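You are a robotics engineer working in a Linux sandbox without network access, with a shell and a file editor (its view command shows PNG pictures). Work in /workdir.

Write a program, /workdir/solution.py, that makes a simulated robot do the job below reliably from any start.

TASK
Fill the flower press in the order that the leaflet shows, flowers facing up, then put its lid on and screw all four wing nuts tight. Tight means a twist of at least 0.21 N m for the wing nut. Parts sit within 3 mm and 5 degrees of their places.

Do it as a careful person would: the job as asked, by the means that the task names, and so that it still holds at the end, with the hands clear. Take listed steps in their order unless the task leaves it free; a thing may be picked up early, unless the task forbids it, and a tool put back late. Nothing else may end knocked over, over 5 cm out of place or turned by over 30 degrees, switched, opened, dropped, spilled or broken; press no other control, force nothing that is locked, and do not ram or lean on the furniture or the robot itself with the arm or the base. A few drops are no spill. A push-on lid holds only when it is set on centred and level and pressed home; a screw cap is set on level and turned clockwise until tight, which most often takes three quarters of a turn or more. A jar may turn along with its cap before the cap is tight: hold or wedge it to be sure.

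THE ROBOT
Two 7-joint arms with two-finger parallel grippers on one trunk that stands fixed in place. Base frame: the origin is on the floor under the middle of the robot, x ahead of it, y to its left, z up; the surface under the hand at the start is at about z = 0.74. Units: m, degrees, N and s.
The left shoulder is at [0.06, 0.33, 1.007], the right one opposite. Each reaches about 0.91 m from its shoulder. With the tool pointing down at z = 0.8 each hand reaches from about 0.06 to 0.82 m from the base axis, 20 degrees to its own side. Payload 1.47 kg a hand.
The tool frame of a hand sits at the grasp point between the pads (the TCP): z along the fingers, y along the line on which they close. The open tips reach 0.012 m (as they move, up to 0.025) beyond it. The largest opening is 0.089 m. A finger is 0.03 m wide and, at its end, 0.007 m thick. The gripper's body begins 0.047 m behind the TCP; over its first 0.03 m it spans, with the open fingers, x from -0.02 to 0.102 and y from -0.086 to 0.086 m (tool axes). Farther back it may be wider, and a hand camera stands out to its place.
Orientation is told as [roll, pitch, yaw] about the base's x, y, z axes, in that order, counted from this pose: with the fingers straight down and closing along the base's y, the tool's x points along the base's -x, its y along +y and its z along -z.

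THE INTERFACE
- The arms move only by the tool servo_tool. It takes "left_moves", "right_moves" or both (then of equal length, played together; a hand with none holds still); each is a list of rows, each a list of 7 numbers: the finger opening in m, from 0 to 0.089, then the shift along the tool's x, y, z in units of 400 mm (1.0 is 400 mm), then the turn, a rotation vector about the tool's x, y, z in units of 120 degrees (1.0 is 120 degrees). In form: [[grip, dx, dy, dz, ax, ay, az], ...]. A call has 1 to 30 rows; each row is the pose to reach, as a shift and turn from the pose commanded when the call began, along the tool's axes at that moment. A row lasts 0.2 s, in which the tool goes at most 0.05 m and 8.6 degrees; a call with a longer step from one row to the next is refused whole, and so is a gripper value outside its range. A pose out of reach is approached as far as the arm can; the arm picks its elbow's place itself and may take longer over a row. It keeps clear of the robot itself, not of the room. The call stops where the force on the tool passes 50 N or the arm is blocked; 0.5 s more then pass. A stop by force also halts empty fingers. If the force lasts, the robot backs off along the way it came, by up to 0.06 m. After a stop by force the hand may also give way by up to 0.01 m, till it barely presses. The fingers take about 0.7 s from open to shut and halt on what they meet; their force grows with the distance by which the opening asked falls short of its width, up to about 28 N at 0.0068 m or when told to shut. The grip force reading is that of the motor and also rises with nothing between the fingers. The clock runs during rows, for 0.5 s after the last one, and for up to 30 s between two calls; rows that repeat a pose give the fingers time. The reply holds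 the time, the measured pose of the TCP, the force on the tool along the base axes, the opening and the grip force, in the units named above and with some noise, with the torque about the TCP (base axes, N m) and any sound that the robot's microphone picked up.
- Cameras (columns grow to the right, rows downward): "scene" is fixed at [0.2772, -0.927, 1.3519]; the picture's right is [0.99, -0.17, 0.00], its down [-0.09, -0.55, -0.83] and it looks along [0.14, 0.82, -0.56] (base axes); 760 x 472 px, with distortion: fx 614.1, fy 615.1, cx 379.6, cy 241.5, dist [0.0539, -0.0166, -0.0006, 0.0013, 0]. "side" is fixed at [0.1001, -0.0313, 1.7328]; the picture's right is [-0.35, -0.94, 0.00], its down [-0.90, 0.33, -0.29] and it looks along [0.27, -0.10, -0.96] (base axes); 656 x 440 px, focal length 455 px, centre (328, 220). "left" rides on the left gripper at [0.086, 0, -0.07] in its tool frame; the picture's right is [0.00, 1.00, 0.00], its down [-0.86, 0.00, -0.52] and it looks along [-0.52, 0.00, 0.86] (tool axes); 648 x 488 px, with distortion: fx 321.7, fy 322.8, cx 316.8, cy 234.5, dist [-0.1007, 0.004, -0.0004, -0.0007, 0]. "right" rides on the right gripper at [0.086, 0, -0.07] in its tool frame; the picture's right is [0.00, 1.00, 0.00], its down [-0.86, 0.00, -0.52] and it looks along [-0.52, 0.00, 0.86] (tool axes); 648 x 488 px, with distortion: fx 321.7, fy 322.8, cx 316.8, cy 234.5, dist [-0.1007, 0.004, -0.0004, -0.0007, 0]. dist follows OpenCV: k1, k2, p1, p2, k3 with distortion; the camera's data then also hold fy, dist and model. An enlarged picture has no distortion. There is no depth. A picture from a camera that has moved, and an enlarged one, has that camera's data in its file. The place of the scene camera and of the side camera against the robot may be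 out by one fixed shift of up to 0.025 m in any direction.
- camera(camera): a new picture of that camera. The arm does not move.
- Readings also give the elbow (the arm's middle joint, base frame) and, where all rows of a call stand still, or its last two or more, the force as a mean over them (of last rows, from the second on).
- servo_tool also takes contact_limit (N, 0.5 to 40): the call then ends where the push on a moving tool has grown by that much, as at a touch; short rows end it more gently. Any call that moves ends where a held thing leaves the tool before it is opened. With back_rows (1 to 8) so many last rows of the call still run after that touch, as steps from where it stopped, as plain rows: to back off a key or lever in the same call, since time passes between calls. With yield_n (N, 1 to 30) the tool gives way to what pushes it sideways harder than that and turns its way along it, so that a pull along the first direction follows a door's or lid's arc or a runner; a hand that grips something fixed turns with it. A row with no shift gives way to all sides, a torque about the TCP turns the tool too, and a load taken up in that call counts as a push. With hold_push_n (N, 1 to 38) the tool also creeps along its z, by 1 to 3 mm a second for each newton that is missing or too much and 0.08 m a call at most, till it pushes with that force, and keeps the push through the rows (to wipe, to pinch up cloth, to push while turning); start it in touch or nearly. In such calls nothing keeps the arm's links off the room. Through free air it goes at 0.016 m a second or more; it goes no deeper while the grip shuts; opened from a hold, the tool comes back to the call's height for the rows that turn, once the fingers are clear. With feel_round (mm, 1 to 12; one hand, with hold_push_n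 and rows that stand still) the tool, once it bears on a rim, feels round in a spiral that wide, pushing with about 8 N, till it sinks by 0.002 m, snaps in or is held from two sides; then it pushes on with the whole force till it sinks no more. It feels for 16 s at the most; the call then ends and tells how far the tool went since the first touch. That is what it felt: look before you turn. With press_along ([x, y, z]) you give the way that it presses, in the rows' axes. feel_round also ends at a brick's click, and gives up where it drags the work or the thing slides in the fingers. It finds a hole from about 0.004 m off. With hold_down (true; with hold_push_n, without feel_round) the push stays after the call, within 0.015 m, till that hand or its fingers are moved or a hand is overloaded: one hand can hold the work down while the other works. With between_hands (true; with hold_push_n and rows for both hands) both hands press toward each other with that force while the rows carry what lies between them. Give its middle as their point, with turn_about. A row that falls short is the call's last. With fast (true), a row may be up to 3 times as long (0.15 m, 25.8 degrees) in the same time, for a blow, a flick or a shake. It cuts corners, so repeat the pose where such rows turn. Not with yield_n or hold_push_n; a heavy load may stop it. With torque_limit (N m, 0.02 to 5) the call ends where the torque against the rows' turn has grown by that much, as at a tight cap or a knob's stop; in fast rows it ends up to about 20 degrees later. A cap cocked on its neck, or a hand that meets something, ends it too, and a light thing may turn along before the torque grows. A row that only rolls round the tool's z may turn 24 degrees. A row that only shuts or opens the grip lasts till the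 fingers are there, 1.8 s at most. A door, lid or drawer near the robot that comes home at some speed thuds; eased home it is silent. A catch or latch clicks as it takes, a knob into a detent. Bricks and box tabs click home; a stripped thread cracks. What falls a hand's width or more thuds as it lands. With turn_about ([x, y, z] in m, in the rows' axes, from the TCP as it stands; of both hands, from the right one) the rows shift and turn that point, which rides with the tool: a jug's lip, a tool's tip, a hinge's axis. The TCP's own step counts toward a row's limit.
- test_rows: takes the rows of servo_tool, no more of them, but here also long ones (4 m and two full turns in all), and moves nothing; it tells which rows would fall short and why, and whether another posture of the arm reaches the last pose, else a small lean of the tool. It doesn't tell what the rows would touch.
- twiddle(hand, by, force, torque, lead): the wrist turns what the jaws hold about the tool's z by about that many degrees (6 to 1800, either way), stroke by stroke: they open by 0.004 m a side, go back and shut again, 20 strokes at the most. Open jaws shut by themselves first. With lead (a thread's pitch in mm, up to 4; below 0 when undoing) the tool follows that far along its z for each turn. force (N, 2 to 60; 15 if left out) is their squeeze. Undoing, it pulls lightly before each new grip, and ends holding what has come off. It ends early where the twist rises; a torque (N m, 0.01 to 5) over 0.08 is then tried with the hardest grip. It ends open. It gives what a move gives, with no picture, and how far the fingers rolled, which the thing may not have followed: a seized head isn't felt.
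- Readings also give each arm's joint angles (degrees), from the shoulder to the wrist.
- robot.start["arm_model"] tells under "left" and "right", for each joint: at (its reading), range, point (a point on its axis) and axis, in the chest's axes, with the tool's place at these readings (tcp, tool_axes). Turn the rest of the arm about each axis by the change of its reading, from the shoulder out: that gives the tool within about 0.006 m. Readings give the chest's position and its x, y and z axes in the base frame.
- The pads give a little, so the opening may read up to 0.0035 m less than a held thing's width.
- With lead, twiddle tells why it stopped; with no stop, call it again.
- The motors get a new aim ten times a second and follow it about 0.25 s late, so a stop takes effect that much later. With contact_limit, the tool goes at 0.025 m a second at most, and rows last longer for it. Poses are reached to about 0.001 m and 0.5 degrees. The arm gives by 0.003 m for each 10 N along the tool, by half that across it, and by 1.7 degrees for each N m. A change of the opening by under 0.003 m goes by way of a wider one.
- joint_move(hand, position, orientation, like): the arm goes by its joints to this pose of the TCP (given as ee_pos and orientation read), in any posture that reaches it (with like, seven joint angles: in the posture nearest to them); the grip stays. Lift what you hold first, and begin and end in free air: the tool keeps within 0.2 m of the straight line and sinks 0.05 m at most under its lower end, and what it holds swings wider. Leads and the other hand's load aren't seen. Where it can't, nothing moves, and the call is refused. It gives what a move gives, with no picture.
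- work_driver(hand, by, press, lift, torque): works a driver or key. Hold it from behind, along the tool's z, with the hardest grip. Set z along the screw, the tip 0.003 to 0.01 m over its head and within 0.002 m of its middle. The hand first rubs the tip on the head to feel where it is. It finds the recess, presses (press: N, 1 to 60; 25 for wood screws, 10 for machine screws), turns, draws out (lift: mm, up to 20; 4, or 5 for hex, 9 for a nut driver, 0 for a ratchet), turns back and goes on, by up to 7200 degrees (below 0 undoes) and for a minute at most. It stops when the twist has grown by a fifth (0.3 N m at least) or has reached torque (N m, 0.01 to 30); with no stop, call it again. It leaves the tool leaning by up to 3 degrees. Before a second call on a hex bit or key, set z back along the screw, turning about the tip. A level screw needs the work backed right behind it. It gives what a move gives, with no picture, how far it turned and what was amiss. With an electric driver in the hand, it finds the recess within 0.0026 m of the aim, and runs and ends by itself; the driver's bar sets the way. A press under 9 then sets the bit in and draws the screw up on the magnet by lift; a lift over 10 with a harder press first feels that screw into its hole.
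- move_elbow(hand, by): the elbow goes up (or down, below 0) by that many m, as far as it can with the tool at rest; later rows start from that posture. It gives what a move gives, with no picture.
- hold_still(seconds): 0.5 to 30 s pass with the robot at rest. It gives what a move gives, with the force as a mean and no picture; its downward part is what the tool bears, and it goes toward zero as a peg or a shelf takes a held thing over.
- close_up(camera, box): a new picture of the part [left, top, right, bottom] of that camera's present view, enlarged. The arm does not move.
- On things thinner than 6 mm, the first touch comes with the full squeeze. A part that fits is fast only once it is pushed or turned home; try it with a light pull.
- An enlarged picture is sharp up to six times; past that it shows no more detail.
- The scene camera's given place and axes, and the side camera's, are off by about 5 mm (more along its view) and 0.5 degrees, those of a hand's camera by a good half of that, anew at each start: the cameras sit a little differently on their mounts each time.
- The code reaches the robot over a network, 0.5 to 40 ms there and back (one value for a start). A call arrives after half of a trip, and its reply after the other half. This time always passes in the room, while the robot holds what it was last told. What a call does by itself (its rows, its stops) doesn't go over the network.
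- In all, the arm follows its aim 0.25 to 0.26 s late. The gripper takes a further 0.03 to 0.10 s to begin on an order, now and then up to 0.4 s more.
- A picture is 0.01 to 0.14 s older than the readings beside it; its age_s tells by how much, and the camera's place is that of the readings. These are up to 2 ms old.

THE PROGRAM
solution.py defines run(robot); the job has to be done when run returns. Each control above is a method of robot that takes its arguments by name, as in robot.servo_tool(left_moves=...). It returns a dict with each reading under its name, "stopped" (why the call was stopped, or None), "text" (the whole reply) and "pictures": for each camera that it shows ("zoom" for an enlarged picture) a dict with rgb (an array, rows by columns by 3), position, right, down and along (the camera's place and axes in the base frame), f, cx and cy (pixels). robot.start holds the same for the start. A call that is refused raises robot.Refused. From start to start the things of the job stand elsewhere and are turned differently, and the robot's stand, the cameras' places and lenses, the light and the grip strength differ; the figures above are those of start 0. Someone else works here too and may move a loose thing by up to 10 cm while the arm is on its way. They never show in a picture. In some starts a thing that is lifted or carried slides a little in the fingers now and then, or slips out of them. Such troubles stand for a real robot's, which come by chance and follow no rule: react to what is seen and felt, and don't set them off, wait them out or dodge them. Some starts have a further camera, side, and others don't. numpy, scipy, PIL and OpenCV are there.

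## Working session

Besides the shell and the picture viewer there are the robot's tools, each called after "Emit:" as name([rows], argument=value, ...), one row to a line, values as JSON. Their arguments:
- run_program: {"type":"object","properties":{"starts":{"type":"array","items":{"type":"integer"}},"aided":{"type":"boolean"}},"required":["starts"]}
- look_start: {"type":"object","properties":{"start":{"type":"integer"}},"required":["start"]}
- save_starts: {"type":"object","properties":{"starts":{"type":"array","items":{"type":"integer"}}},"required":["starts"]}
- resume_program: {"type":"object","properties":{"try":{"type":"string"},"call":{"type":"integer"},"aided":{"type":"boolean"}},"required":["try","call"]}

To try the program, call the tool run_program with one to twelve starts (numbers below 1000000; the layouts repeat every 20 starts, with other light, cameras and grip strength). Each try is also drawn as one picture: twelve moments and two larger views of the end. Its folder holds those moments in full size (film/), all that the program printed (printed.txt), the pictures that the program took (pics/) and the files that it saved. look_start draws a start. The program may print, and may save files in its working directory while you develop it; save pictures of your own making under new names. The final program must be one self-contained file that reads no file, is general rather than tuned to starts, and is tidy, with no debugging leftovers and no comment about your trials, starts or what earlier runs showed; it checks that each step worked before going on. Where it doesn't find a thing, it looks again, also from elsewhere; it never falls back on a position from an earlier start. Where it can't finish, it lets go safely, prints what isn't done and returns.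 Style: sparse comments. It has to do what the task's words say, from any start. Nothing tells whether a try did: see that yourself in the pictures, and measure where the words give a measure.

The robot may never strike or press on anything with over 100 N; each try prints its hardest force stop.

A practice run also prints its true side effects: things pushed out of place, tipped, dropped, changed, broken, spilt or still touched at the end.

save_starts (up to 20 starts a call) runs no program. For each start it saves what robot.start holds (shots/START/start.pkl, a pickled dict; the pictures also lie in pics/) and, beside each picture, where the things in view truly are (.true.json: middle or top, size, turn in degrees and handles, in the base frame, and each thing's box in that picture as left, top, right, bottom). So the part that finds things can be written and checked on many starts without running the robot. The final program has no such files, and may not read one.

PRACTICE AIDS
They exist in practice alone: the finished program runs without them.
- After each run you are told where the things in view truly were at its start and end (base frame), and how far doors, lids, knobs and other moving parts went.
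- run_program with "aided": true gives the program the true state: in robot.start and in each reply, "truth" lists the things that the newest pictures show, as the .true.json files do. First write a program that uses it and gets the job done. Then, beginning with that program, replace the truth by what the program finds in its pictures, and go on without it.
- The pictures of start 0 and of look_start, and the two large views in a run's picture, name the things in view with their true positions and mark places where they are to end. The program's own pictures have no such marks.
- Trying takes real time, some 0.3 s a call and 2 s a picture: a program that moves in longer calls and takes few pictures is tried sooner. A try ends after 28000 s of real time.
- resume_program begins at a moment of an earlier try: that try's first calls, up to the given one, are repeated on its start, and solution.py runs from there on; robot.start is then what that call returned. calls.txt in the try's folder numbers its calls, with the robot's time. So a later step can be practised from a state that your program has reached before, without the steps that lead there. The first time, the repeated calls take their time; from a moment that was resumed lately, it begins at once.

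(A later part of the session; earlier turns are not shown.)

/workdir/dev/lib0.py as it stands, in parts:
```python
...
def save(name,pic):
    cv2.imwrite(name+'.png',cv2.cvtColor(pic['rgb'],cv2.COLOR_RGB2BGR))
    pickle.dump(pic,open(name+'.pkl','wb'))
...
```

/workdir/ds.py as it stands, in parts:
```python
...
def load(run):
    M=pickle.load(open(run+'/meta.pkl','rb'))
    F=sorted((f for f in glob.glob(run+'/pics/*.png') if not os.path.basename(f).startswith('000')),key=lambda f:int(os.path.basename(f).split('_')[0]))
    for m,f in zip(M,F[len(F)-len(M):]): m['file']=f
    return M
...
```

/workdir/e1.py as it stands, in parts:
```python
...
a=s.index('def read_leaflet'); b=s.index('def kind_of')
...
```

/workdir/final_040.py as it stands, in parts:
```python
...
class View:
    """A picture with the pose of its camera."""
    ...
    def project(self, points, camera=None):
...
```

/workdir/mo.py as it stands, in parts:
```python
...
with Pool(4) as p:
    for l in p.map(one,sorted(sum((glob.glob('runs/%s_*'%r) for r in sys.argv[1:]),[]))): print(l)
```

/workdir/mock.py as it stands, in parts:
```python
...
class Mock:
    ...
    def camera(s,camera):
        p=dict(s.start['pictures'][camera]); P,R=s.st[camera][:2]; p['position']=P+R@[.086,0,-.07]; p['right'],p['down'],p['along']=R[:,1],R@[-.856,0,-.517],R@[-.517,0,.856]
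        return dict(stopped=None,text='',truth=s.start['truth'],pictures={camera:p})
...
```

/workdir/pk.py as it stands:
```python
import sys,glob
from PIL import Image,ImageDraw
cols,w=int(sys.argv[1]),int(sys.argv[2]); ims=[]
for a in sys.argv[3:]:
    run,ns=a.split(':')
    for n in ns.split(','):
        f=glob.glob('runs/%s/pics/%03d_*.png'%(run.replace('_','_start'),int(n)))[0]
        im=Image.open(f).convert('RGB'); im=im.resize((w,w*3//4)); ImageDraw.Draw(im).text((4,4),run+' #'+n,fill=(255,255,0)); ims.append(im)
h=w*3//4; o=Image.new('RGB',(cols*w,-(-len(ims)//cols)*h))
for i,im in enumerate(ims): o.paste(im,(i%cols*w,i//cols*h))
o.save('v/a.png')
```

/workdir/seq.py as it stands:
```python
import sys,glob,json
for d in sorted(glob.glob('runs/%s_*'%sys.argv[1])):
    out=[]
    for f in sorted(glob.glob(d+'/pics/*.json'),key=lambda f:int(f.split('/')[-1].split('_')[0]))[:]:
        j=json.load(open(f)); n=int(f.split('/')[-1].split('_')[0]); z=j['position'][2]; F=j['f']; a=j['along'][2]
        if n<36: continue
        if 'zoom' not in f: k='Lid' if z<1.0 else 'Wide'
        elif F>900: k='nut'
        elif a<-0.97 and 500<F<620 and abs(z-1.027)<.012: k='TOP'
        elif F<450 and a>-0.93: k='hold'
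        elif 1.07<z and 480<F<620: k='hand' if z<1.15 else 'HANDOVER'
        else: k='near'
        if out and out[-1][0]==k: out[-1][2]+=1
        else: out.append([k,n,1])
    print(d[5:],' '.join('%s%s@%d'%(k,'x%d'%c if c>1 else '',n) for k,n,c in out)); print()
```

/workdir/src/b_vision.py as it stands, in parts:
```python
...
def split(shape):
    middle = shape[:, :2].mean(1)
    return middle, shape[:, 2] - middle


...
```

Emit:
run_program(starts=[276,277,278,279,280,281,282,283,284,285,286,287], aided=false)

```text
start 276: the program ran to its end; ended at 1411 s after 694 calls; force stops 0; side effects: none; picture: runs/041_start276/film.png
truly, at the start (base frame, m): corrugated card middle [0.51, 0.19, 0.808], turned -90.0 degrees; pansy blotter middle [0.664, -0.31, 0.808], turned -90.0 degrees; corrugated card middle [0.585, 0.19, 0.808], turned -90.0 degrees; fern blotter middle [0.589, -0.45, 0.808], turned -90.0 degrees; corrugated card middle [0.66, 0.19, 0.808], turned -90.0 degrees; marigold blotter middle [0.514, -0.325, 0.808], turned -90.0 degrees; flower press lid middle [0.65, 0.033, 0.76], turned -90.0 degrees; wing nut middle [0.757, -0.093, 0.756], turned -140.0 degrees; wing nut middle [0.742, -0.214, 0.756], turned 46.0 degrees; wing nut middle [0.707, -0.354, 0.756], turned -116.0 degrees; wing nut middle [0.495, -0.009, 0.756], turned 111.0 degrees
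truly, at the end (base frame, m): corrugated card middle [0.631, -0.136, 0.768], turned -91.0 degrees; pansy blotter middle [0.631, -0.137, 0.761], turned -91.0 degrees; corrugated card middle [0.631, -0.137, 0.763], turned -90.0 degrees; fern blotter middle [0.631, -0.136, 0.766], turned -90.0 degrees; corrugated card middle [0.631, -0.136, 0.758], turned -90.0 degrees; marigold blotter middle [0.631, -0.136, 0.771], turned -90.0 degrees; flower press lid middle [0.63, -0.135, 0.784], turned -91.0 degrees; wing nut middle [0.579, -0.081, 0.789], turned 173.0 degrees; wing nut middle [0.578, -0.187, 0.789], turned -27.0 degrees; wing nut middle [0.685, -0.082, 0.789], turned 171.0 degrees; wing nut middle [0.684, -0.188, 0.789], turned -35.0 degrees

start 277: the program ran to its end; ended at 1329 s after 667 calls; force stops 0; side effects: none; picture: runs/041_start277/film.png
truly, at the start (base frame, m): corrugated card middle [0.36, 0.09, 0.808], turned -90.0 degrees; pansy blotter middle [0.514, -0.41, 0.808], turned -90.0 degrees; corrugated card middle [0.435, 0.09, 0.808], turned -90.0 degrees; fern blotter middle [0.439, -0.55, 0.808], turned -90.0 degrees; corrugated card middle [0.51, 0.09, 0.808], turned -90.0 degrees; marigold blotter middle [0.364, -0.425, 0.808], turned -90.0 degrees; flower press lid middle [0.5, -0.067, 0.76], turned -90.0 degrees; wing nut middle [0.332, 0.118, 0.756], turned 129.0 degrees; wing nut middle [0.393, -0.094, 0.756], turned 136.0 degrees; wing nut middle [0.401, -0.032, 0.756], turned 99.0 degrees; wing nut middle [0.332, -0.556, 0.756], turned -158.0 degrees; flower press base middle [0.48, -0.235, 0.768], turned -90.0 degrees; flower press drawing board middle [0.47, -0.235, 0.75], turned -90.0 degrees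; flower press leaflet middle [0.772, -0.195, 0.873], turned -101.0 degrees
truly, at the end (base frame, m): corrugated card middle [0.48, -0.237, 0.768], turned -90.0 degrees; pansy blotter middle [0.48, -0.237, 0.761], turned -90.0 degrees; corrugated card middle [0.48, -0.237, 0.763], turned -90.0 degrees; fern blotter middle [0.48, -0.237, 0.766], turned -90.0 degrees; corrugated card middle [0.48, -0.236, 0.758], turned -90.0 degrees; marigold blotter middle [0.48, -0.237, 0.771], turned -90.0 degrees; flower press lid middle [0.481, -0.236, 0.784], turned 90.0 degrees; wing nut middle [0.427, -0.182, 0.789], turned -10.0 degrees; wing nut middle [0.427, -0.288, 0.789], turned -20.0 degrees; wing nut middle [0.533, -0.289, 0.789], turned -31.0 degrees; wing nut middle [0.533, -0.183, 0.789], turned 163.0 degrees; flower press base middle [0.48, -0.236, 0.768], turned -90.0 degrees; flower press drawing board middle [0.47, -0.235, 0.75], turned -90.0 degrees

start 278: the program ran to its end; ended at 1316 s after 672 calls; force stops 0; side effects: none; picture: runs/041_start278/film.png
truly, at the start (base frame, m): corrugated card middle [0.46, 0.14, 0.808], turned -90.0 degrees; pansy blotter middle [0.614, -0.36, 0.808], turned -90.0 degrees; corrugated card middle [0.535, 0.14, 0.808], turned -90.0 degrees; fern blotter middle [0.539, -0.5, 0.808], turned -90.0 degrees; corrugated card middle [0.61, 0.14, 0.808], turned -90.0 degrees; marigold blotter middle [0.464, -0.375, 0.808], turned -90.0 degrees; flower press lid middle [0.6, -0.017, 0.76], turned -90.0 degrees; wing nut middle [0.394, -0.307, 0.748], turned 57.0 degrees; wing nut middle [0.425, -0.238, 0.756], turned -177.0 degrees; wing nut middle [0.447, -0.466, 0.756], turned 155.0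 degrees; wing nut middle [0.447, -0.072, 0.756], turned -116.0 degrees; flower press base middle [0.58, -0.185, 0.768], turned -90.0 degrees; flower press drawing board middle [0.57, -0.185, 0.75], turned -90.0 degrees
truly, at the end (base frame, m): corrugated card middle [0.578, -0.185, 0.768], turned -92.0 degrees; pansy blotter middle [0.578, -0.185, 0.761], turned -92.0 degrees; corrugated card middle [0.578, -0.185, 0.763], turned -92.0 degrees; fern blotter middle [0.578, -0.185, 0.766], turned -92.0 degrees; corrugated card middle [0.578, -0.185, 0.758], turned -92.0 degrees; marigold blotter middle [0.578, -0.186, 0.771], turned -92.0 degrees; flower press lid middle [0.579, -0.184, 0.784], turned -91.0 degrees; wing nut middle [0.631, -0.238, 0.789], turned -44.0 degrees; wing nut middle [0.525, -0.237, 0.789], turned -47.0 degrees; wing nut middle [0.526, -0.131, 0.789], turned -18.0 degrees; wing nut middle [0.632, -0.132, 0.789], turned 163.0 degrees

start 279: the program ran to its end; ended at 1352 s after 671 calls; force stops 0; side effects: none; picture: runs/041_start279/film.png
truly, at the start (base frame, m): corrugated card middle [0.46, 0.19, 0.808], turned -90.0 degrees; pansy blotter middle [0.615, -0.31, 0.808], turned -90.0 degrees; corrugated card middle [0.535, 0.19, 0.808], turned -90.0 degrees; fern blotter middle [0.54, -0.45, 0.808], turned -90.0 degrees; corrugated card middle [0.61, 0.19, 0.808], turned -90.0 degrees; marigold blotter middle [0.465, -0.325, 0.808], turned -90.0 degrees; flower press lid middle [0.48, 0.037, 0.76], turned 77.0 degrees; wing nut middle [0.567, -0.238, 0.756], turned -63.0 degrees; wing nut middle [0.423, -0.33, 0.756], turned -137.0 degrees; wing nut middle [0.693, -0.279, 0.756], turned -88.0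 degrees; wing nut middle [0.395, -0.373, 0.748], turned 136.0 degrees; flower press base middle [0.58, -0.135, 0.768], turned -90.0 degrees; flower press drawing board middle [0.57, -0.135, 0.75], turned -90.0 degrees; flower press leaflet middle [0.842, -0.197, 0.873], turned -92.0 degrees
truly, at the end (base frame, m): corrugated card middle [0.578, -0.136, 0.768], turned -90.0 degrees; pansy blotter middle [0.578, -0.136, 0.761], turned -91.0 degrees; corrugated card middle [0.578, -0.136, 0.763], turned -91.0 degrees; fern blotter middle [0.578, -0.136, 0.766], turned -91.0 degrees; corrugated card middle [0.578, -0.136, 0.758], turned -91.0 degrees; marigold blotter middle [0.578, -0.136, 0.771], turned -91.0 degrees; flower press lid middle [0.579, -0.136, 0.784], turned -90.0 degrees; wing nut middle [0.631, -0.082, 0.789], turned 159.0 degrees; wing nut middle [0.525, -0.082, 0.789], turned 172.0 degrees; wing nut middle [0.525, -0.188, 0.789], turned 159.0 degrees; wing nut middle [0.631, -0.188, 0.789], turned -39.0 degrees

start 280: the program ran to its end; ended at 1464 s after 743 calls; force stops 0; side effects: none; picture: runs/041_start280/film.png
truly, at the start (base frame, m): corrugated card middle [0.36, 0.14, 0.808], turned -90.0 degrees; pansy blotter middle [0.514, -0.36, 0.808], turned -90.0 degrees; corrugated card middle [0.435, 0.14, 0.808], turned -90.0 degrees; fern blotter middle [0.439, -0.5, 0.808], turned -90.0 degrees; corrugated card middle [0.51, 0.14, 0.808], turned -90.0 degrees; marigold blotter middle [0.364, -0.375, 0.808], turned -90.0 degrees; flower press lid middle [0.5, -0.017, 0.76], turned -90.0 degrees; wing nut middle [0.484, -0.317, 0.756], turned 111.0 degrees; wing nut middle [0.605, -0.035, 0.756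], turned -135.0 degrees; wing nut middle [0.356, 0.052, 0.756], turned -106.0 degrees; wing nut middle [0.419, -0.291, 0.756], turned 136.0 degrees; flower press base middle [0.48, -0.185, 0.768], turned -90.0 degrees; flower press drawing board middle [0.47, -0.185, 0.75], turned -90.0 degrees; flower press leaflet middle [0.771, -0.114, 0.873], turned -92.0 degrees
truly, at the end (base frame, m): corrugated card middle [0.481, -0.187, 0.768], turned -92.0 degrees; pansy blotter middle [0.481, -0.186, 0.761], turned -92.0 degrees; corrugated card middle [0.481, -0.186, 0.763], turned -92.0 degrees; fern blotter middle [0.481, -0.187, 0.766], turned -92.0 degrees; corrugated card middle [0.48, -0.187, 0.758], turned -91.0 degrees; marigold blotter middle [0.481, -0.187, 0.771], turned -93.0 degrees; flower press lid middle [0.481, -0.186, 0.784], turned -91.0 degrees; wing nut middle [0.533, -0.239, 0.789], turned -31.0 degrees; wing nut middle [0.427, -0.238, 0.789], turned 147.0 degrees; wing nut middle [0.534, -0.133, 0.789], turned 170.0 degrees; wing nut middle [0.428, -0.132, 0.789], turned -15.0 degrees

start 281: the program ran to its end; ended at 1459 s after 720 calls; force stops 0; side effects: none; picture: runs/041_start281/film.png
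truly, at the start (base frame, m): corrugated card middle [0.51, 0.24, 0.808], turned -90.0 degrees; pansy blotter middle [0.664, -0.26, 0.808], turned -90.0 degrees; corrugated card middle [0.585, 0.24, 0.808], turned -90.0 degrees; fern blotter middle [0.589, -0.4, 0.808], turned -90.0 degrees; corrugated card middle [0.66, 0.24, 0.808], turned -90.0 degrees; marigold blotter middle [0.514, -0.275, 0.808], turned -90.0 degrees; flower press lid middle [0.65, 0.083, 0.76], turned -90.0 degrees; wing nut middle [0.54, 0.308, 0.756], turned -47.0 degrees; wing nut middle [0.759, 0.092, 0.756], turned -175.0 degrees; wing nut middle [0.731, -0.151, 0.756], turned 39.0 degrees; wing nut middle [0.515, 0.035, 0.756], turned -75.0 degrees; flower press base middle [0.63, -0.085, 0.768], turned -90.0 degrees; flower press drawing board middle [0.62, -0.085, 0.75], turned -90.0 degrees
truly, at the end (base frame, m): corrugated card middle [0.628, -0.087, 0.768], turned -91.0 degrees; pansy blotter middle [0.628, -0.087, 0.761], turned -91.0 degrees; corrugated card middle [0.629, -0.087, 0.763], turned -91.0 degrees; fern blotter middle [0.628, -0.087, 0.766], turned -91.0 degrees; corrugated card middle [0.628, -0.086, 0.758], turned -91.0 degrees; marigold blotter middle [0.628, -0.087, 0.771], turned -91.0 degrees; flower press lid middle [0.629, -0.087, 0.784], turned -91.0 degrees; wing nut middle [0.68, -0.139, 0.789], turned 163.0 degrees; wing nut middle [0.576, -0.032, 0.789], turned 172.0 degrees; wing nut middle [0.682, -0.033, 0.789], turned -7.0 degrees; wing nut middle [0.574, -0.138, 0.789], turned 164.0 degrees

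start 282: the program ran to its end; ended at 1217 s after 600 calls; force stops 0; side effects: none; picture: runs/041_start282/film.png
truly, at the start (base frame, m): corrugated card middle [0.41, 0.19, 0.808], turned -90.0 degrees; pansy blotter middle [0.564, -0.31, 0.808], turned -90.0 degrees; corrugated card middle [0.485, 0.19, 0.808], turned -90.0 degrees; fern blotter middle [0.489, -0.45, 0.808], turned -90.0 degrees; corrugated card middle [0.56, 0.19, 0.808], turned -90.0 degrees; marigold blotter middle [0.414, -0.325, 0.808], turned -90.0 degrees; flower press lid middle [0.55, 0.033, 0.76], turned -90.0 degrees; wing nut middle [0.414, 0.097, 0.756], turned 58.0 degrees; wing nut middle [0.346, -0.251, 0.748], turned 122.0 degrees; wing nut middle [0.352, -0.329, 0.748], turned -77.0 degrees; wing nut middle [0.652, -0.286, 0.756], turned -81.0 degrees; flower press base middle [0.53, -0.135, 0.768], turned -90.0 degrees; flower press drawing board middle [0.52, -0.135, 0.75], turned -90.0 degrees; flower press leaflet middle [0.822, -0.192, 0.873], turned -90.0 degrees
truly, at the end (base frame, m): corrugated card middle [0.529, -0.137, 0.768], turned -91.0 degrees; pansy blotter middle [0.529, -0.137, 0.761], turned -91.0 degrees; corrugated card middle [0.529, -0.137, 0.763], turned -91.0 degrees; fern blotter middle [0.529, -0.137, 0.766], turned -91.0 degrees; corrugated card middle [0.529, -0.138, 0.758], turned -91.0 degrees; marigold blotter middle [0.529, -0.137, 0.771], turned -91.0 degrees; flower press lid middle [0.53, -0.136, 0.784], turned 89.0 degrees; wing nut middle [0.581, -0.189, 0.789], turned 147.0 degrees; wing nut middle [0.475, -0.188, 0.789], turned -28.0 degrees; wing nut middle [0.476, -0.082, 0.789], turned 168.0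 degrees; wing nut middle [0.582, -0.083, 0.789], turned 162.0 degrees

start 283: the program ran to its end; ended at 1373 s after 697 calls; force stops 0; side effects: none; picture: runs/041_start283/film.png
truly, at the start (base frame, m): corrugated card middle [0.46, 0.09, 0.808], turned -90.0 degrees; pansy blotter middle [0.614, -0.41, 0.808], turned -90.0 degrees; corrugated card middle [0.535, 0.09, 0.808], turned -90.0 degrees; fern blotter middle [0.539, -0.55, 0.808], turned -90.0 degrees; corrugated card middle [0.61, 0.09, 0.808], turned -90.0 degrees; marigold blotter middle [0.464, -0.425, 0.808], turned -90.0 degrees; flower press lid middle [0.6, -0.067, 0.76], turned -90.0 degrees; wing nut middle [0.641, 0.084, 0.756], turned -68.0 degrees; wing nut middle [0.674, -0.386, 0.756], turned -90.0 degrees; wing nut middle [0.484, -0.312, 0.756], turned -54.0 degrees; wing nut middle [0.683, -0.231, 0.756], turned 164.0 degrees; flower press base middle [0.58, -0.235, 0.768], turned -90.0 degrees; flower press drawing board middle [0.57, -0.235, 0.75], turned -90.0 degrees
truly, at the end (base frame, m): corrugated card middle [0.578, -0.238, 0.768], turned -90.0 degrees; pansy blotter middle [0.578, -0.238, 0.761], turned -90.0 degrees; corrugated card middle [0.578, -0.238, 0.763], turned -90.0 degrees; fern blotter middle [0.578, -0.238, 0.766], turned -90.0 degrees; corrugated card middle [0.578, -0.237, 0.758], turned -90.0 degrees; marigold blotter middle [0.578, -0.238, 0.771], turned -90.0 degrees; flower press lid middle [0.578, -0.237, 0.784], turned -90.0 degrees; wing nut middle [0.526, -0.289, 0.789], turned 130.0 degrees; wing nut middle [0.632, -0.184, 0.789], turned 166.0 degrees; wing nut middle [0.632, -0.29, 0.789], turned 141.0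 degrees; wing nut middle [0.526, -0.183, 0.789], turned -33.0 degrees

start 284: the program ran to its end; ended at 1305 s after 644 calls; force stops 0; side effects: none; picture: runs/041_start284/film.png
truly, at the start (base frame, m): corrugated card middle [0.46, 0.19, 0.808], turned -90.0 degrees; pansy blotter middle [0.615, -0.31, 0.808], turned -90.0 degrees; corrugated card middle [0.535, 0.19, 0.808], turned -90.0 degrees; fern blotter middle [0.54, -0.45, 0.808], turned -90.0 degrees; corrugated card middle [0.61, 0.19, 0.808], turned -90.0 degrees; marigold blotter middle [0.465, -0.325, 0.808], turned -90.0 degrees; flower press lid middle [0.485, 0.029, 0.76], turned 82.0 degrees; wing nut middle [0.699, 0.143, 0.756], turned -58.0 degrees; wing nut middle [0.713, -0.199, 0.756], turned 38.0 degrees; wing nut middle [0.595, 0.024, 0.756], turned -87.0 degrees; wing nut middle [0.425, -0.428, 0.756], turned 157.0 degrees; flower press base middle [0.58, -0.135, 0.768], turned -90.0 degrees; flower press drawing board middle [0.57, -0.135, 0.75], turned -90.0 degrees
truly, at the end (base frame, m): corrugated card middle [0.578, -0.138, 0.768], turned -90.0 degrees; pansy blotter middle [0.578, -0.138, 0.761], turned -90.0 degrees; corrugated card middle [0.578, -0.138, 0.763], turned -90.0 degrees; fern blotter middle [0.578, -0.138, 0.766], turned -90.0 degrees; corrugated card middle [0.578, -0.138, 0.758], turned -92.0 degrees; marigold blotter middle [0.578, -0.138, 0.771], turned -90.0 degrees; flower press lid middle [0.578, -0.137, 0.784], turned -91.0 degrees; wing nut middle [0.525, -0.189, 0.789], turned 155.0 degrees; wing nut middle [0.632, -0.084, 0.789], turned -8.0 degrees; wing nut middle [0.631, -0.19, 0.789], turned 156.0 degrees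; wing nut middle [0.526, -0.083, 0.789], turned -5.0 degrees

start 285: the program ran to its end; ended at 1418 s after 706 calls; force stops 0; side effects: none; picture: runs/041_start285/film.png
truly, at the start (base frame, m): corrugated card middle [0.31, 0.19, 0.808], turned -90.0 degrees; pansy blotter middle [0.465, -0.31, 0.808], turned -90.0 degrees; corrugated card middle [0.385, 0.19, 0.808], turned -90.0 degrees; fern blotter middle [0.39, -0.45, 0.808], turned -90.0 degrees; corrugated card middle [0.46, 0.19, 0.808], turned -90.0 degrees; marigold blotter middle [0.315, -0.325, 0.808], turned -90.0 degrees; flower press lid middle [0.422, 0.032, 0.76], turned 160.0 degrees; wing nut middle [0.249, -0.15, 0.748], turned -48.0 degrees; wing nut middle [0.412, -0.272, 0.756], turned 135.0 degrees; wing nut middle [0.533, -0.324, 0.756], turned 76.0 degrees; wing nut middle [0.437, -0.521, 0.756], turned 6.0 degrees; flower press leaflet middle [0.727, -0.174, 0.873], turned -92.0 degrees; flower press base middle [0.43, -0.135, 0.768], turned -90.0 degrees; flower press drawing board middle [0.42, -0.135, 0.75], turned -90.0 degrees
truly, at the end (base frame, m): corrugated card middle [0.429, -0.136, 0.768], turned -85.0 degrees; pansy blotter middle [0.429, -0.136, 0.761], turned -85.0 degrees; corrugated card middle [0.429, -0.136, 0.763], turned -85.0 degrees; fern blotter middle [0.429, -0.136, 0.766], turned -85.0 degrees; corrugated card middle [0.429, -0.136, 0.758], turned -86.0 degrees; marigold blotter middle [0.428, -0.136, 0.771], turned -86.0 degrees; flower press lid middle [0.428, -0.135, 0.784], turned 90.0 degrees; wing nut middle [0.375, -0.188, 0.789], turned 176.0 degrees; wing nut middle [0.481, -0.188, 0.789], turned -25.0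 degrees; wing nut middle [0.481, -0.082, 0.789], turned -8.0 degrees; wing nut middle [0.375, -0.082, 0.789], turned 10.0 degrees

start 286: the program ran to its end; ended at 1402 s after 704 calls; force stops 0; side effects: none; picture: runs/041_start286/film.png
truly, at the start (base frame, m): corrugated card middle [0.41, 0.14, 0.808], turned -90.0 degrees; pansy blotter middle [0.565, -0.36, 0.808], turned -90.0 degrees; corrugated card middle [0.485, 0.14, 0.808], turned -90.0 degrees; fern blotter middle [0.49, -0.5, 0.808], turned -90.0 degrees; corrugated card middle [0.56, 0.14, 0.808], turned -90.0 degrees; marigold blotter middle [0.415, -0.375, 0.808], turned -90.0 degrees; flower press lid middle [0.459, -0.02, 0.76], turned 20.0 degrees; wing nut middle [0.6, 0.074, 0.756], turned 10.0 degrees; wing nut middle [0.624, -0.16, 0.756], turned -77.0 degrees; wing nut middle [0.359, -0.407, 0.749], turned 164.0 degrees; wing nut middle [0.557, -0.464, 0.756], turned 58.0 degrees; flower press base middle [0.53, -0.185, 0.768], turned -90.0 degrees; flower press drawing board middle [0.52, -0.185, 0.75], turned -90.0 degrees
truly, at the end (base frame, m): corrugated card middle [0.528, -0.184, 0.768], turned -90.0 degrees; pansy blotter middle [0.528, -0.184, 0.761], turned -91.0 degrees; corrugated card middle [0.528, -0.184, 0.763], turned -91.0 degrees; fern blotter middle [0.528, -0.184, 0.766], turned -91.0 degrees; corrugated card middle [0.529, -0.184, 0.758], turned -90.0 degrees; marigold blotter middle [0.528, -0.184, 0.771], turned -92.0 degrees; flower press lid middle [0.528, -0.184, 0.784], turned -90.0 degrees; wing nut middle [0.476, -0.131, 0.789], turned -10.0 degrees; wing nut middle [0.582, -0.132, 0.789], turned 157.0 degrees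; wing nut middle [0.581, -0.238, 0.789], turned -38.0 degrees; wing nut middle [0.475, -0.237, 0.789], turned -18.0 degrees

start 287: the program ran to its end; ended at 1300 s after 655 calls; force stops 0; side effects: none; picture: runs/041_start287/film.png
truly, at the start (base frame, m): corrugated card middle [0.36, 0.29, 0.808], turned -90.0 degrees; pansy blotter middle [0.514, -0.21, 0.808], turned -90.0 degrees; corrugated card middle [0.435, 0.29, 0.808], turned -90.0 degrees; fern blotter middle [0.439, -0.35, 0.808], turned -90.0 degrees; corrugated card middle [0.51, 0.29, 0.808], turned -90.0 degrees; marigold blotter middle [0.364, -0.225, 0.808], turned -90.0 degrees; flower press lid middle [0.5, 0.133, 0.76], turned -90.0 degrees; wing nut middle [0.573, -0.067, 0.756], turned -81.0 degrees; wing nut middle [0.359, 0.153, 0.756], turned 71.0 degrees; wing nut middle [0.393, 0.09, 0.756], turned -135.0 degrees; wing nut middle [0.306, 0.215, 0.746], turned 96.0 degrees; flower press base middle [0.48, -0.035, 0.768], turned -90.0 degrees; flower press drawing board middle [0.47, -0.035, 0.75], turned -90.0 degrees
truly, at the end (base frame, m): corrugated card middle [0.477, -0.035, 0.768], turned -91.0 degrees; pansy blotter middle [0.477, -0.035, 0.761], turned -91.0 degrees; corrugated card middle [0.477, -0.034, 0.763], turned -91.0 degrees; fern blotter middle [0.477, -0.035, 0.766], turned -91.0 degrees; corrugated card middle [0.477, -0.035, 0.758], turned -92.0 degrees; marigold blotter middle [0.477, -0.035, 0.771], turned -91.0 degrees; flower press lid middle [0.478, -0.034, 0.784], turned 89.0 degrees; wing nut middle [0.531, -0.089, 0.789], turned 165.0 degrees; wing nut middle [0.532, 0.017, 0.789], turned 179.0 degrees; wing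 nut middle [0.425, -0.087, 0.789], turned 7.0 degrees; wing nut middle [0.426, 0.019, 0.789], turned 12.0 degrees
```

```bash
cd /workdir; python3 seq.py 041; sed -i "s/glob.glob('runs\/%s_\*'%r)/glob.glob('runs\/%s*'%r)/" mo.py; python3 mo.py 041_start285
```

```text
041_start276 nearx2@37 TOP@44 near@46 Widex3@53 nearx3@69 holdx3@80 hand@102 TOP@120 hold@123 hand@134 TOP@149 hold@152 hand@165 TOP@181 hold@183 hand@200 TOP@213 hold@215 hand@227 TOP@242 hold@244 hand@257 TOPx4@271 Lid@316 TOPx2@327 Widex3@333 nutx4@342 TOPx2@384 nutx2@404 TOPx2@433 nutx2@453 TOPx2@475 nutx4@495 TOPx2@539

041_start277 nearx2@37 TOP@42 near@44 Widex3@58 nearx3@69 holdx3@82 hand@104 TOP@121 hold@124 hand@137 TOP@154 hold@157 hand@169 TOP@185 hold@188 hand@200 TOP@213 hold@216 hand@228 TOP@243 hold@245 hand@257 TOPx4@271 Lid@311 TOPx2@319 Widex3@326 nutx2@336 TOPx2@364 nutx2@383 TOPx2@412 nutx2@430 TOPx2@456 nutx4@474 TOPx2@519

041_start278 TOP@37 near@39 Widex3@50 nearx3@64 holdx3@74 hand@95 TOP@110 hold@112 hand@124 TOP@138 hold@140 hand@152 TOP@168 hold@170 hand@181 TOP@195 hold@197 hand@209 TOP@222 holdx6@224 Widex2@257 nearx3@263 HANDOVER@282 hand@295 TOPx4@308 Lidx2@338 TOPx2@360 Widex3@366 nutx2@375 TOPx2@398 nutx2@415 TOPx2@442 nutx2@460 TOPx2@487 nutx2@505 TOPx2@527

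041_start279 nearx2@38 TOP@43 near@46 Widex3@58 nearx3@72 holdx3@82 hand@104 TOP@120 hold@124 hand@137 TOP@150 hold@153 hand@167 TOP@181 hold@183 hand@196 TOP@210 hold@212 hand@224 TOP@239 hold@241 hand@253 TOPx4@269 Lid@315 TOPx2@324 Widex3@332 nutx2@344 TOPx2@367 nutx2@387 TOP@397 Widex3@403 nutx2@415 TOPx2@438 nutx2@458 TOPx2@481 nutx2@499 TOPx2@520

041_start280 nearx2@36 TOP@41 near@44 Widex3@54 nearx3@65 holdx3@75 hand@95 TOP@111 holdx2@113 hand@135 TOP@149 holdx4@151 Widex2@171 nearx3@175 holdx3@202 Widex2@208 nearx3@212 holdx3@237 Widex2@243 nearx3@247 holdx3@266 Widex2@273 nearx3@278 hand@298 TOP@311 hold@313 hand@324 TOP@336 hold@339 hand@349 TOP@362 hold@364 hand@375 TOPx4@387 Lid@425 TOPx2@433 Widex3@439 nutx2@448 TOPx2@475 nutx2@494 TOPx2@520 nutx2@537 TOPx2@557 nutx2@577 TOPx2@596

041_start281 nearx2@39 TOP@44 near@47 Widex3@58 nearx3@68 holdx3@80 hand@102 TOP@119 hold@122 hand@135 TOP@151 holdx2@155 hand@169 TOP@185 hold@187 hand@202 TOP@216 hold@218 hand@231 TOP@245 hold@247 hand@258 TOPx4@271 Lid@315 TOPx2@323 Widex3@331 nutx2@340 TOPx2@367 nutx4@385 TOPx2@432 nutx4@454 TOPx2@497 nutx4@521 TOPx2@572

041_start282 TOP@38 near@40 Widex3@50 nearx3@60 holdx3@72 hand@91 TOP@106 hold@108 hand@120 TOP@134 hold@137 hand@148 TOP@162 hold@164 hand@175 TOP@189 hold@191 hand@202 TOP@215 hold@217 hand@228 TOPx4@241 Lid@280 TOPx2@291 Widex3@299 nutx2@307 TOPx2@331 nutx2@348 TOPx2@373 nutx2@391 TOPx2@414 nutx2@432 TOPx2@455

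041_start283 near@37 TOP@40 near@42 Widex3@48 nearx3@58 holdx3@70 hand@91 TOP@107 hold@110 hand@121 TOP@136 hold@139 hand@150 TOP@165 hold@167 hand@180 TOPx2@194 hold@222 hand@233 TOP@247 hold@249 hand@260 TOPx4@274 Lid@317 TOPx2@325 Widex3@331 nutx4@341 TOPx2@388 nutx2@405 TOPx2@433 nutx4@452 TOPx2@488 nutx2@505 TOPx2@528

041_start284 near@38 TOP@41 near@43 Widex3@55 nearx3@68 holdx3@78 hand@99 TOP@114 hold@117 hand@128 TOP@142 hold@145 hand@156 TOP@172 hold@174 hand@185 TOP@200 hold@202 hand@214 TOP@229 hold@231 hand@242 TOPx4@256 Lidx2@294 TOPx2@311 Widex3@318 nutx4@328 TOPx2@375 nutx2@393 TOPx2@416 nutx2@438 TOPx2@463 nutx2@481 TOPx2@502

041_start285 nearx2@37 TOP@43 near@46 Widex3@58 nearx3@71 holdx3@82 hand@104 TOP@120 hold@123 hand@135 TOP@151 hold@153 hand@166 TOP@181 holdx4@184 Widex2@209 nearx3@215 HANDOVERx2@239 hand@274 TOP@288 hold@291 hand@303 TOP@316 hold@318 hand@331 TOPx4@346 Lid@383 TOPx2@396 Widex3@403 nutx2@413 TOPx2@435 nutx2@452 TOPx2@478 nutx2@496 TOPx2@520 nutx2@537 TOPx2@560

041_start286 nearx2@40 TOP@46 near@49 Widex3@59 nearx3@69 holdx3@79 hand@99 TOP@114 hold@117 hand@131 TOP@146 holdx4@148 Widex2@172 nearx3@176 hand@201 TOP@215 hold@217 hand@229 HANDOVER@240 hand@254 TOP@267 hold@272 hand@284 TOP@299 hold@302 hand@314 TOPx4@328 Lid@368 TOPx2@374 Widex3@381 nutx2@391 TOPx2@413 nutx2@432 TOPx2@455 nutx2@474 TOPx2@497 nutx2@520 TOPx2@553

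041_start287 near@36 TOP@39 near@41 Widex3@51 nearx3@63 holdx5@73 hand@97 TOP@111 hold@114 hand@125 TOP@142 hold@144 hand@156 TOP@170 hold@173 hand@184 TOP@198 hold@201 hand@212 TOP@226 hold@228 hand@240 TOPx4@254 Lid@296 TOPx2@305 Widex3@313 nutx2@321 TOPx2@342 nutx2@361 TOPx2@385 nutx2@404 TOPx2@433 nutx6@450 TOPx2@517

041_start285  346:-1.0,0.4|-0.9  371:-0.1,-0.7|0.2  375:-0.2,-0.9|0.2
```

```bash
cd /workdir && python3 - <<'E'
import glob,json
for s,lo,hi in ((285,371,400),(282,266,295),(284,285,312),(278,330,362)):
    d='runs/041_start%d'%s
    calls=[l.split() for l in open(d+'/calls.txt')]
    pc=[int(c[0]) for c in calls if c[3] in('camera','close_up')]
    fs=[f for f in sorted(glob.glob(d+'/pics/*.json')) if not f.split('/')[-1].startswith('000')]
    for k,(n,f) in enumerate(zip(pc,fs)):
        m=int(f.split('/')[-1][:3])
        if lo<=m<=hi: print(s,m,'call',n,' '.join('%s%.1f'%(calls[i][3][0],float(calls[i][1])-float(calls[i-1][1])) for i in range(n,pc[k+1])))
E
python3 pk.py 3 520 041_285:371,375,383,396,435,560
```

```text
285 371 call 323 s4.8 j2.0 s2.8 c0.0
285 375 call 327 s2.0 c0.0
285 377 call 329 s3.6 s2.3 s1.2 s1.7 s3.1 c0.1
285 383 call 335 s1.5 s1.1 s1.1 s1.1 s1.2 s3.2 s0.9 s0.9 h2.0 s5.8 h2.0 c0.0
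285 396 call 347 s1.4 c0.0
285 398 call 349 s2.4 h2.0 j1.9 s3.3 c0.1
282 266 call 227 s4.8 j2.0 s2.5 c0.1
282 271 call 231 s2.0 c0.0
282 273 call 233 s3.2 h2.0 s2.3 s1.9 s1.8 s5.7 c0.0
282 280 call 240 s1.5 s1.2 s1.6 s3.5 h2.1 s1.5 s1.1 h2.0 s4.8 c0.0
282 291 call 250 s1.4 c0.0
282 293 call 252 s3.5 h2.1 j2.0 s2.4 c0.0
284 286 call 243 s2.0 c0.0
284 288 call 245 s2.3 s2.1 s1.1 s1.7 s5.6 c0.0
284 294 call 251 s1.5 s1.5 s3.5 s1.6 h2.0 c0.0
284 301 call 257 s1.3 s1.0 s1.1 s3.2 s1.1 s1.1 h2.0 s4.2 h2.0 c0.0
284 311 call 267 s1.4 c0.0
278 330 call 286 s2.0 c0.0
278 332 call 288 s4.6 s2.1 s0.9 s1.7 s2.2 c0.0
278 338 call 294 s1.4 s1.2 s1.1 s1.1 s1.1 s2.7 s3.6 s1.5 h2.0 c0.0
278 349 call 304 s1.3 s0.9 s1.2 s1.5 s3.5 h2.0 s1.5 s1.0 h2.0 s4.1 c0.0
278 360 call 315 s1.4 c0.0
278 362 call 317 s2.4 j1.3 s2.8 c0.0
```

View /workdir/v/a.png

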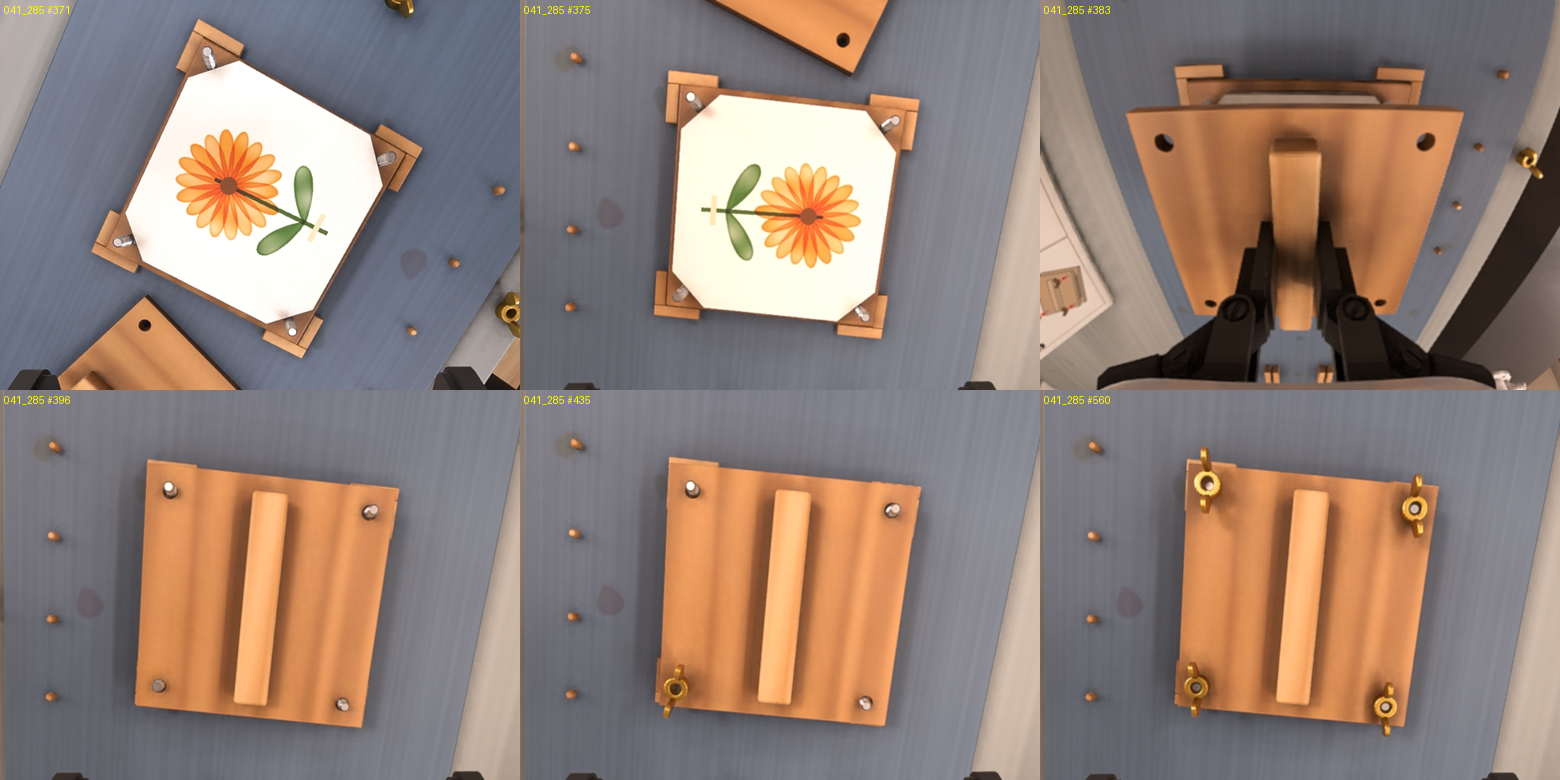

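```bash
cd /workdir && ls runs/041_start285/pics | grep png | tail -26 | tr '\n' ' '; ls runs/041_start285/film; python3 - <<'E'
import sys,glob,json,numpy as np
from PIL import Image,ImageDraw
import importlib.util
sp=importlib.util.spec_from_file_location('s','final_040.py'); S=importlib.util.module_from_spec(sp); sp.loader.exec_module(S)
d='runs/041_start285/pics/'
o=Image.new('RGB',(1560,900))
im=Image.open(glob.glob(d+'383_*.png')[0]).crop((150,60,500,150)).resize((1400,360),Image.BICUBIC); o.paste(im,(0,0))
k=0
for f in sorted(glob.glob(d+'*.json')):
    n=int(f.split('/')[-1][:3])
    if n in (377,) or 402<n<412:
        j=json.load(open(f)); I=Image.open(f[:-5]+'.png').convert('RGB'); j['rgb']=np.array(I); v=S.View(j)
        c=v.project(np.array([0.428,-0.135,0.77])); r=j['f']*0.09/np.linalg.norm(v.camera.p-[0.428,-0.135,0.77])
        t=I.crop((int(c[0]-r),int(c[1]-r),int(c[0]+r),int(c[1]+r))).resize((390,390),Image.BICUBIC); ImageDraw.Draw(t).text((3,3),str(n),fill='yellow'); o.paste(t,(390*k,370)); k+=1
o.crop((0,0,1560,760)).save('v/a.png')
E
```

```text
346_zoom.png 371_zoom.png 375_zoom.png 377_zoom.png 383_right.png 396_zoom.png 398_zoom.png 403_left.png 408_right.png 410_right.png 413_zoom.png 415_zoom.png 435_zoom.png 450_zoom.png 452_zoom.png 454_zoom.png 478_zoom.png 494_zoom.png 496_zoom.png 498_zoom.png 520_zoom.png 535_zoom.png 537_zoom.png 539_zoom.png 560_zoom.png 575_zoom.png 00_0s.png
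01_50s.png
02_89s.png
03_149s.png
04_237s.png
05_329s.png
06_508s.png
07_667s.png
08_828s.png
09_1026s.png
10_1200s.png
11_1418s.png
```

View /workdir/v/a.png

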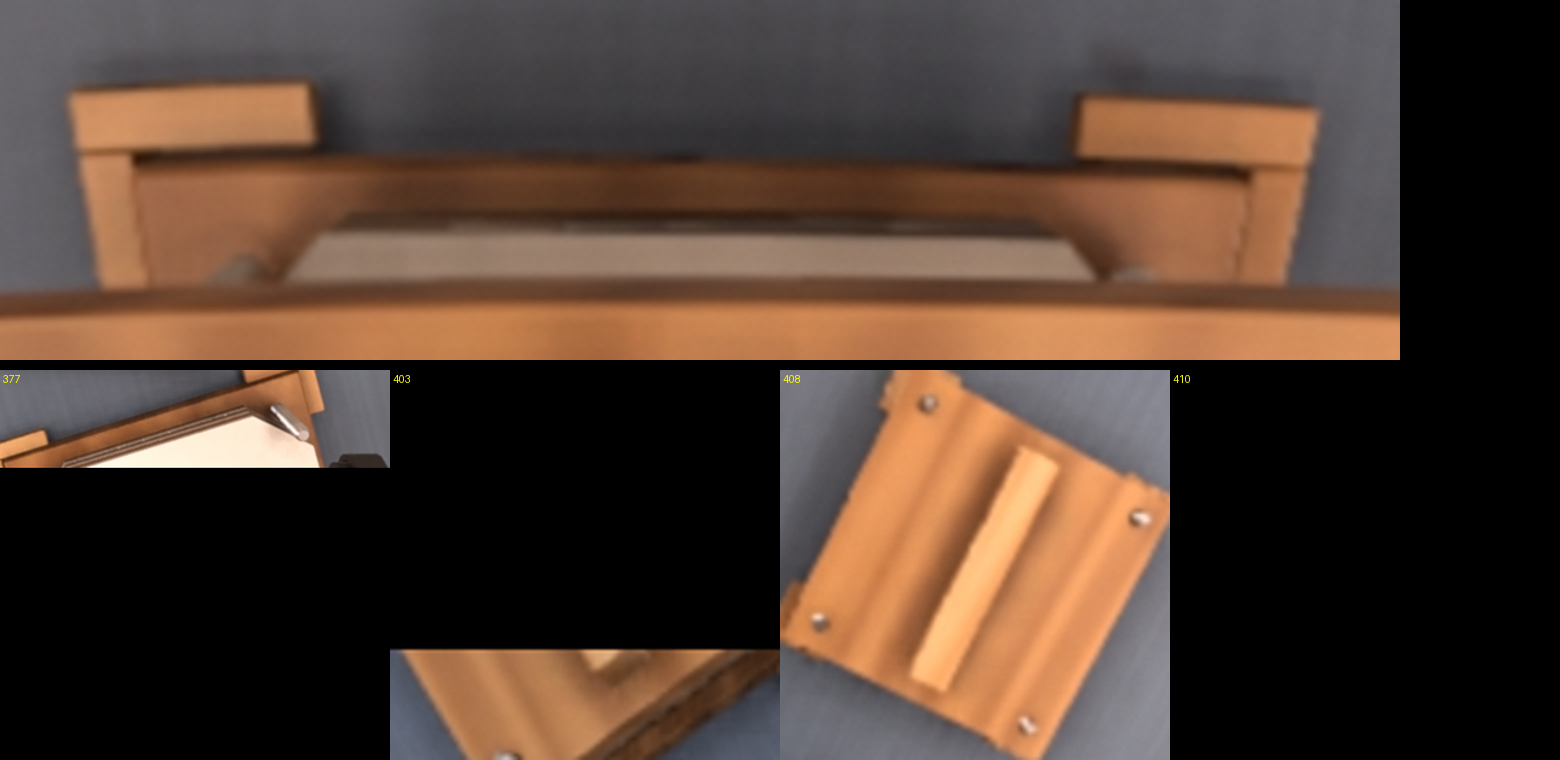

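```bash
cd /workdir; cat > solution.py <<'E'
def run(robot):
    r = robot.camera(camera="scene")
    print(robot.start["time"], [(t["name"][:12], t["centre"], t["yaw"], t["tilt"]) for t in r["truth"] if "nut" not in t["name"]])
E
python3 - <<'E'
import glob
d='runs/041_start285'
calls=[l.split() for l in open(d+'/calls.txt')]
print([ (int(c[0]),c[1]) for c in calls if c[3] in('camera','close_up')][-24:])
print(' '.join('%s:%s%.1f'%(calls[i][0],calls[i][3][0],float(calls[i][1])-float(calls[i-1][1])) for i in range(349,len(calls))))
E
```

```text
[(327, '643.4'), (329, '645.4'), (335, '657.4'), (347, '678.2'), (349, '679.6'), (354, '689.3'), (359, '698.9'), (361, '701.1'), (363, '704.1'), (365, '707.0'), (384, '748.4'), (398, '801.9'), (400, '804.7'), (402, '807.5'), (425, '854.4'), (440, '910.0'), (442, '912.0'), (444, '915.2'), (465, '958.5'), (479, '1012.6'), (481, '1015.6'), (483, '1018.2'), (503, '1064.4'), (517, '1117.3')]
350:s2.4 351:h2.0 352:j1.9 353:s3.3 354:c0.1 355:s1.9 356:h2.1 357:j2.4 358:s3.1 359:c0.1 360:s2.1 361:c0.1 362:s2.9 363:c0.1 364:s2.9 365:c0.0 366:s7.2 367:s1.4 368:s0.9 369:s1.1 370:s0.9 371:s1.2 372:h1.0 373:s1.1 374:s6.2 375:s1.3 376:s1.1 377:s2.1 378:s1.7 379:s4.3 380:s0.9 381:s0.8 382:h2.0 383:s6.1 384:c0.1 385:s1.7 386:s1.0 387:s2.9 388:s5.7 389:s5.9 390:s5.8 391:s5.7 392:s5.7 393:s5.8 394:s5.7 395:s0.9 396:s0.7 397:s6.0 398:c0.0 399:s2.8 400:c0.0 401:s2.8 402:c0.0 403:s7.5 404:s1.4 405:s0.9 406:s0.9 407:s1.1 408:h1.1 409:s1.1 410:s6.5 411:h2.0 412:s1.4 413:s1.1 414:s1.1 415:s1.1 416:s1.2 417:s1.1 418:s1.1 419:s2.3 420:s1.8 421:s4.4 422:s1.1 423:s0.7 424:s6.0 425:c0.0 426:s1.5 427:h2.1 428:s1.1 429:s3.1 430:s5.7 431:s5.8 432:s5.7 433:s5.7 434:s5.7 435:s5.8 436:s5.7 437:s0.9 438:s0.9 439:s5.9 440:c0.0 441:s2.0 442:c0.0 443:s3.1 444:c0.1 445:s3.7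 446:j2.1 447:s3.1 448:h2.0 449:s1.5 450:s1.1 451:s0.9 452:s1.2 453:h1.0 454:s1.1 455:s5.7 456:s1.2 457:s1.1 458:s1.1 459:s2.4 460:s1.7 461:s4.4 462:s0.9 463:s0.7 464:s6.4 465:c0.0 466:s1.7 467:s1.2 468:s2.9 469:s5.7 470:s5.8 471:s5.7 472:s5.7 473:s5.7 474:s6.0 475:s5.7 476:s1.1 477:s0.8 478:s6.1 479:c0.0 480:s3.0 481:c0.0 482:s2.6 483:c0.0 484:s8.2 485:s1.1 486:s1.3 487:s1.0 488:s0.9 489:s1.1 490:h1.0 491:s1.2 492:s6.5 493:s3.3 494:s1.3 495:s1.2 496:s2.4 497:s1.7 498:s4.4 499:s1.1 500:s0.7 501:h2.1 502:s5.7 503:c0.0 504:s1.8 505:s0.9 506:s2.9 507:s5.8 508:s5.7 509:s5.7 510:s5.8 511:s5.9 512:s5.5 513:s5.7 514:s1.0 515:s0.7 516:s5.5 517:c0.0 518:s1.6 519:s0.9 520:s3.0 521:s4.5 522:s1.1 523:s0.7 524:s1.7 525:s1.1 526:s2.9 527:s5.0 528:s1.0 529:s0.7 530:s2.1 531:s1.1 532:s2.9 533:s5.5 534:s0.9 535:s0.7 536:s2.3 537:s0.9 538:s3.0 539:s5.0 540:s1.1 541:s0.9 542:s1.3 543:s1.2 544:s2.3 545:s0.9 546:s0.7 547:s2.5 548:s0.9 549:s5.0 550:s0.9 551:s0.7 552:s2.8 553:h2.0 554:s1.1 555:s5.1 556:s1.0 557:s0.7 558:s2.1 559:s1.1 560:s5.1 561:s0.9 562:s0.8 563:s1.3 564:s0.9 565:s2.0 566:s1.3 567:s2.0 568:s1.4 569:s4.5 570:s2.1 571:s0.9 572:s0.7 573:s2.9 574:s0.9 575:s1.9 576:s1.4 577:s1.3 578:s1.3 579:s1.4 580:s1.3 581:s0.9 582:s0.7 583:s2.4 584:s1.1 585:s1.9 586:s1.3 587:s1.4 588:s1.3 589:s1.3 590:s1.3 591:s1.2 592:s0.7 593:h2.0 594:s3.0 595:h2.0 596:s1.1 597:s1.9 598:s1.3 599:s1.4 600:s4.5 601:s1.3 602:s1.4 603:s1.5 604:s0.7 605:s1.5 606:s0.9 607:s2.0 608:s1.3 609:s1.3 610:s1.1 611:s1.2 612:s1.1 613:s1.1 614:s0.7 615:s2.2 616:s0.9 617:s2.7 618:s1.3 619:s1.3 620:s1.1 621:s1.2 622:s1.1 623:s2.1 624:s0.7 625:h2.0 626:s1.7 627:s1.0 628:s1.7 629:s1.3 630:s2.1 631:s1.3 632:s2.1 633:s1.3 634:s1.1 635:s1.0 636:s3.0 637:s1.1 638:s4.3 639:s1.3 640:s1.3 641:s1.4 642:s1.1 643:s1.1 644:s1.4 645:s0.7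 646:h2.0 647:s1.3 648:h2.1 649:s1.1 650:s1.7 651:s1.1 652:s1.2 653:s0.9 654:s0.7 655:s1.7 656:s1.1 657:s1.7 658:s1.2 659:s1.1 660:s1.1 661:s1.1 662:s1.0 663:s0.7 664:h2.0 665:s1.3 666:s1.0 667:s1.7 668:s1.1 669:s0.9 670:s0.8 671:s1.9 672:h2.0 673:s1.2 674:s1.7 675:s1.1 676:s1.1 677:s0.8 678:s1.3 679:h2.0 680:s1.1 681:s1.8 682:s1.1 683:s1.1 684:s0.7 685:s1.7 686:s0.9 687:s2.2 688:s1.1 689:s1.3 690:s0.7 691:h2.1 692:s1.3 693:h2.0 694:s1.1 695:s1.8 696:s1.1 697:s1.5 698:s0.8 699:s1.9 700:s0.9 701:s1.7 702:s1.2 703:s0.9 704:s0.9 705:s3.9 706:j2.3
```

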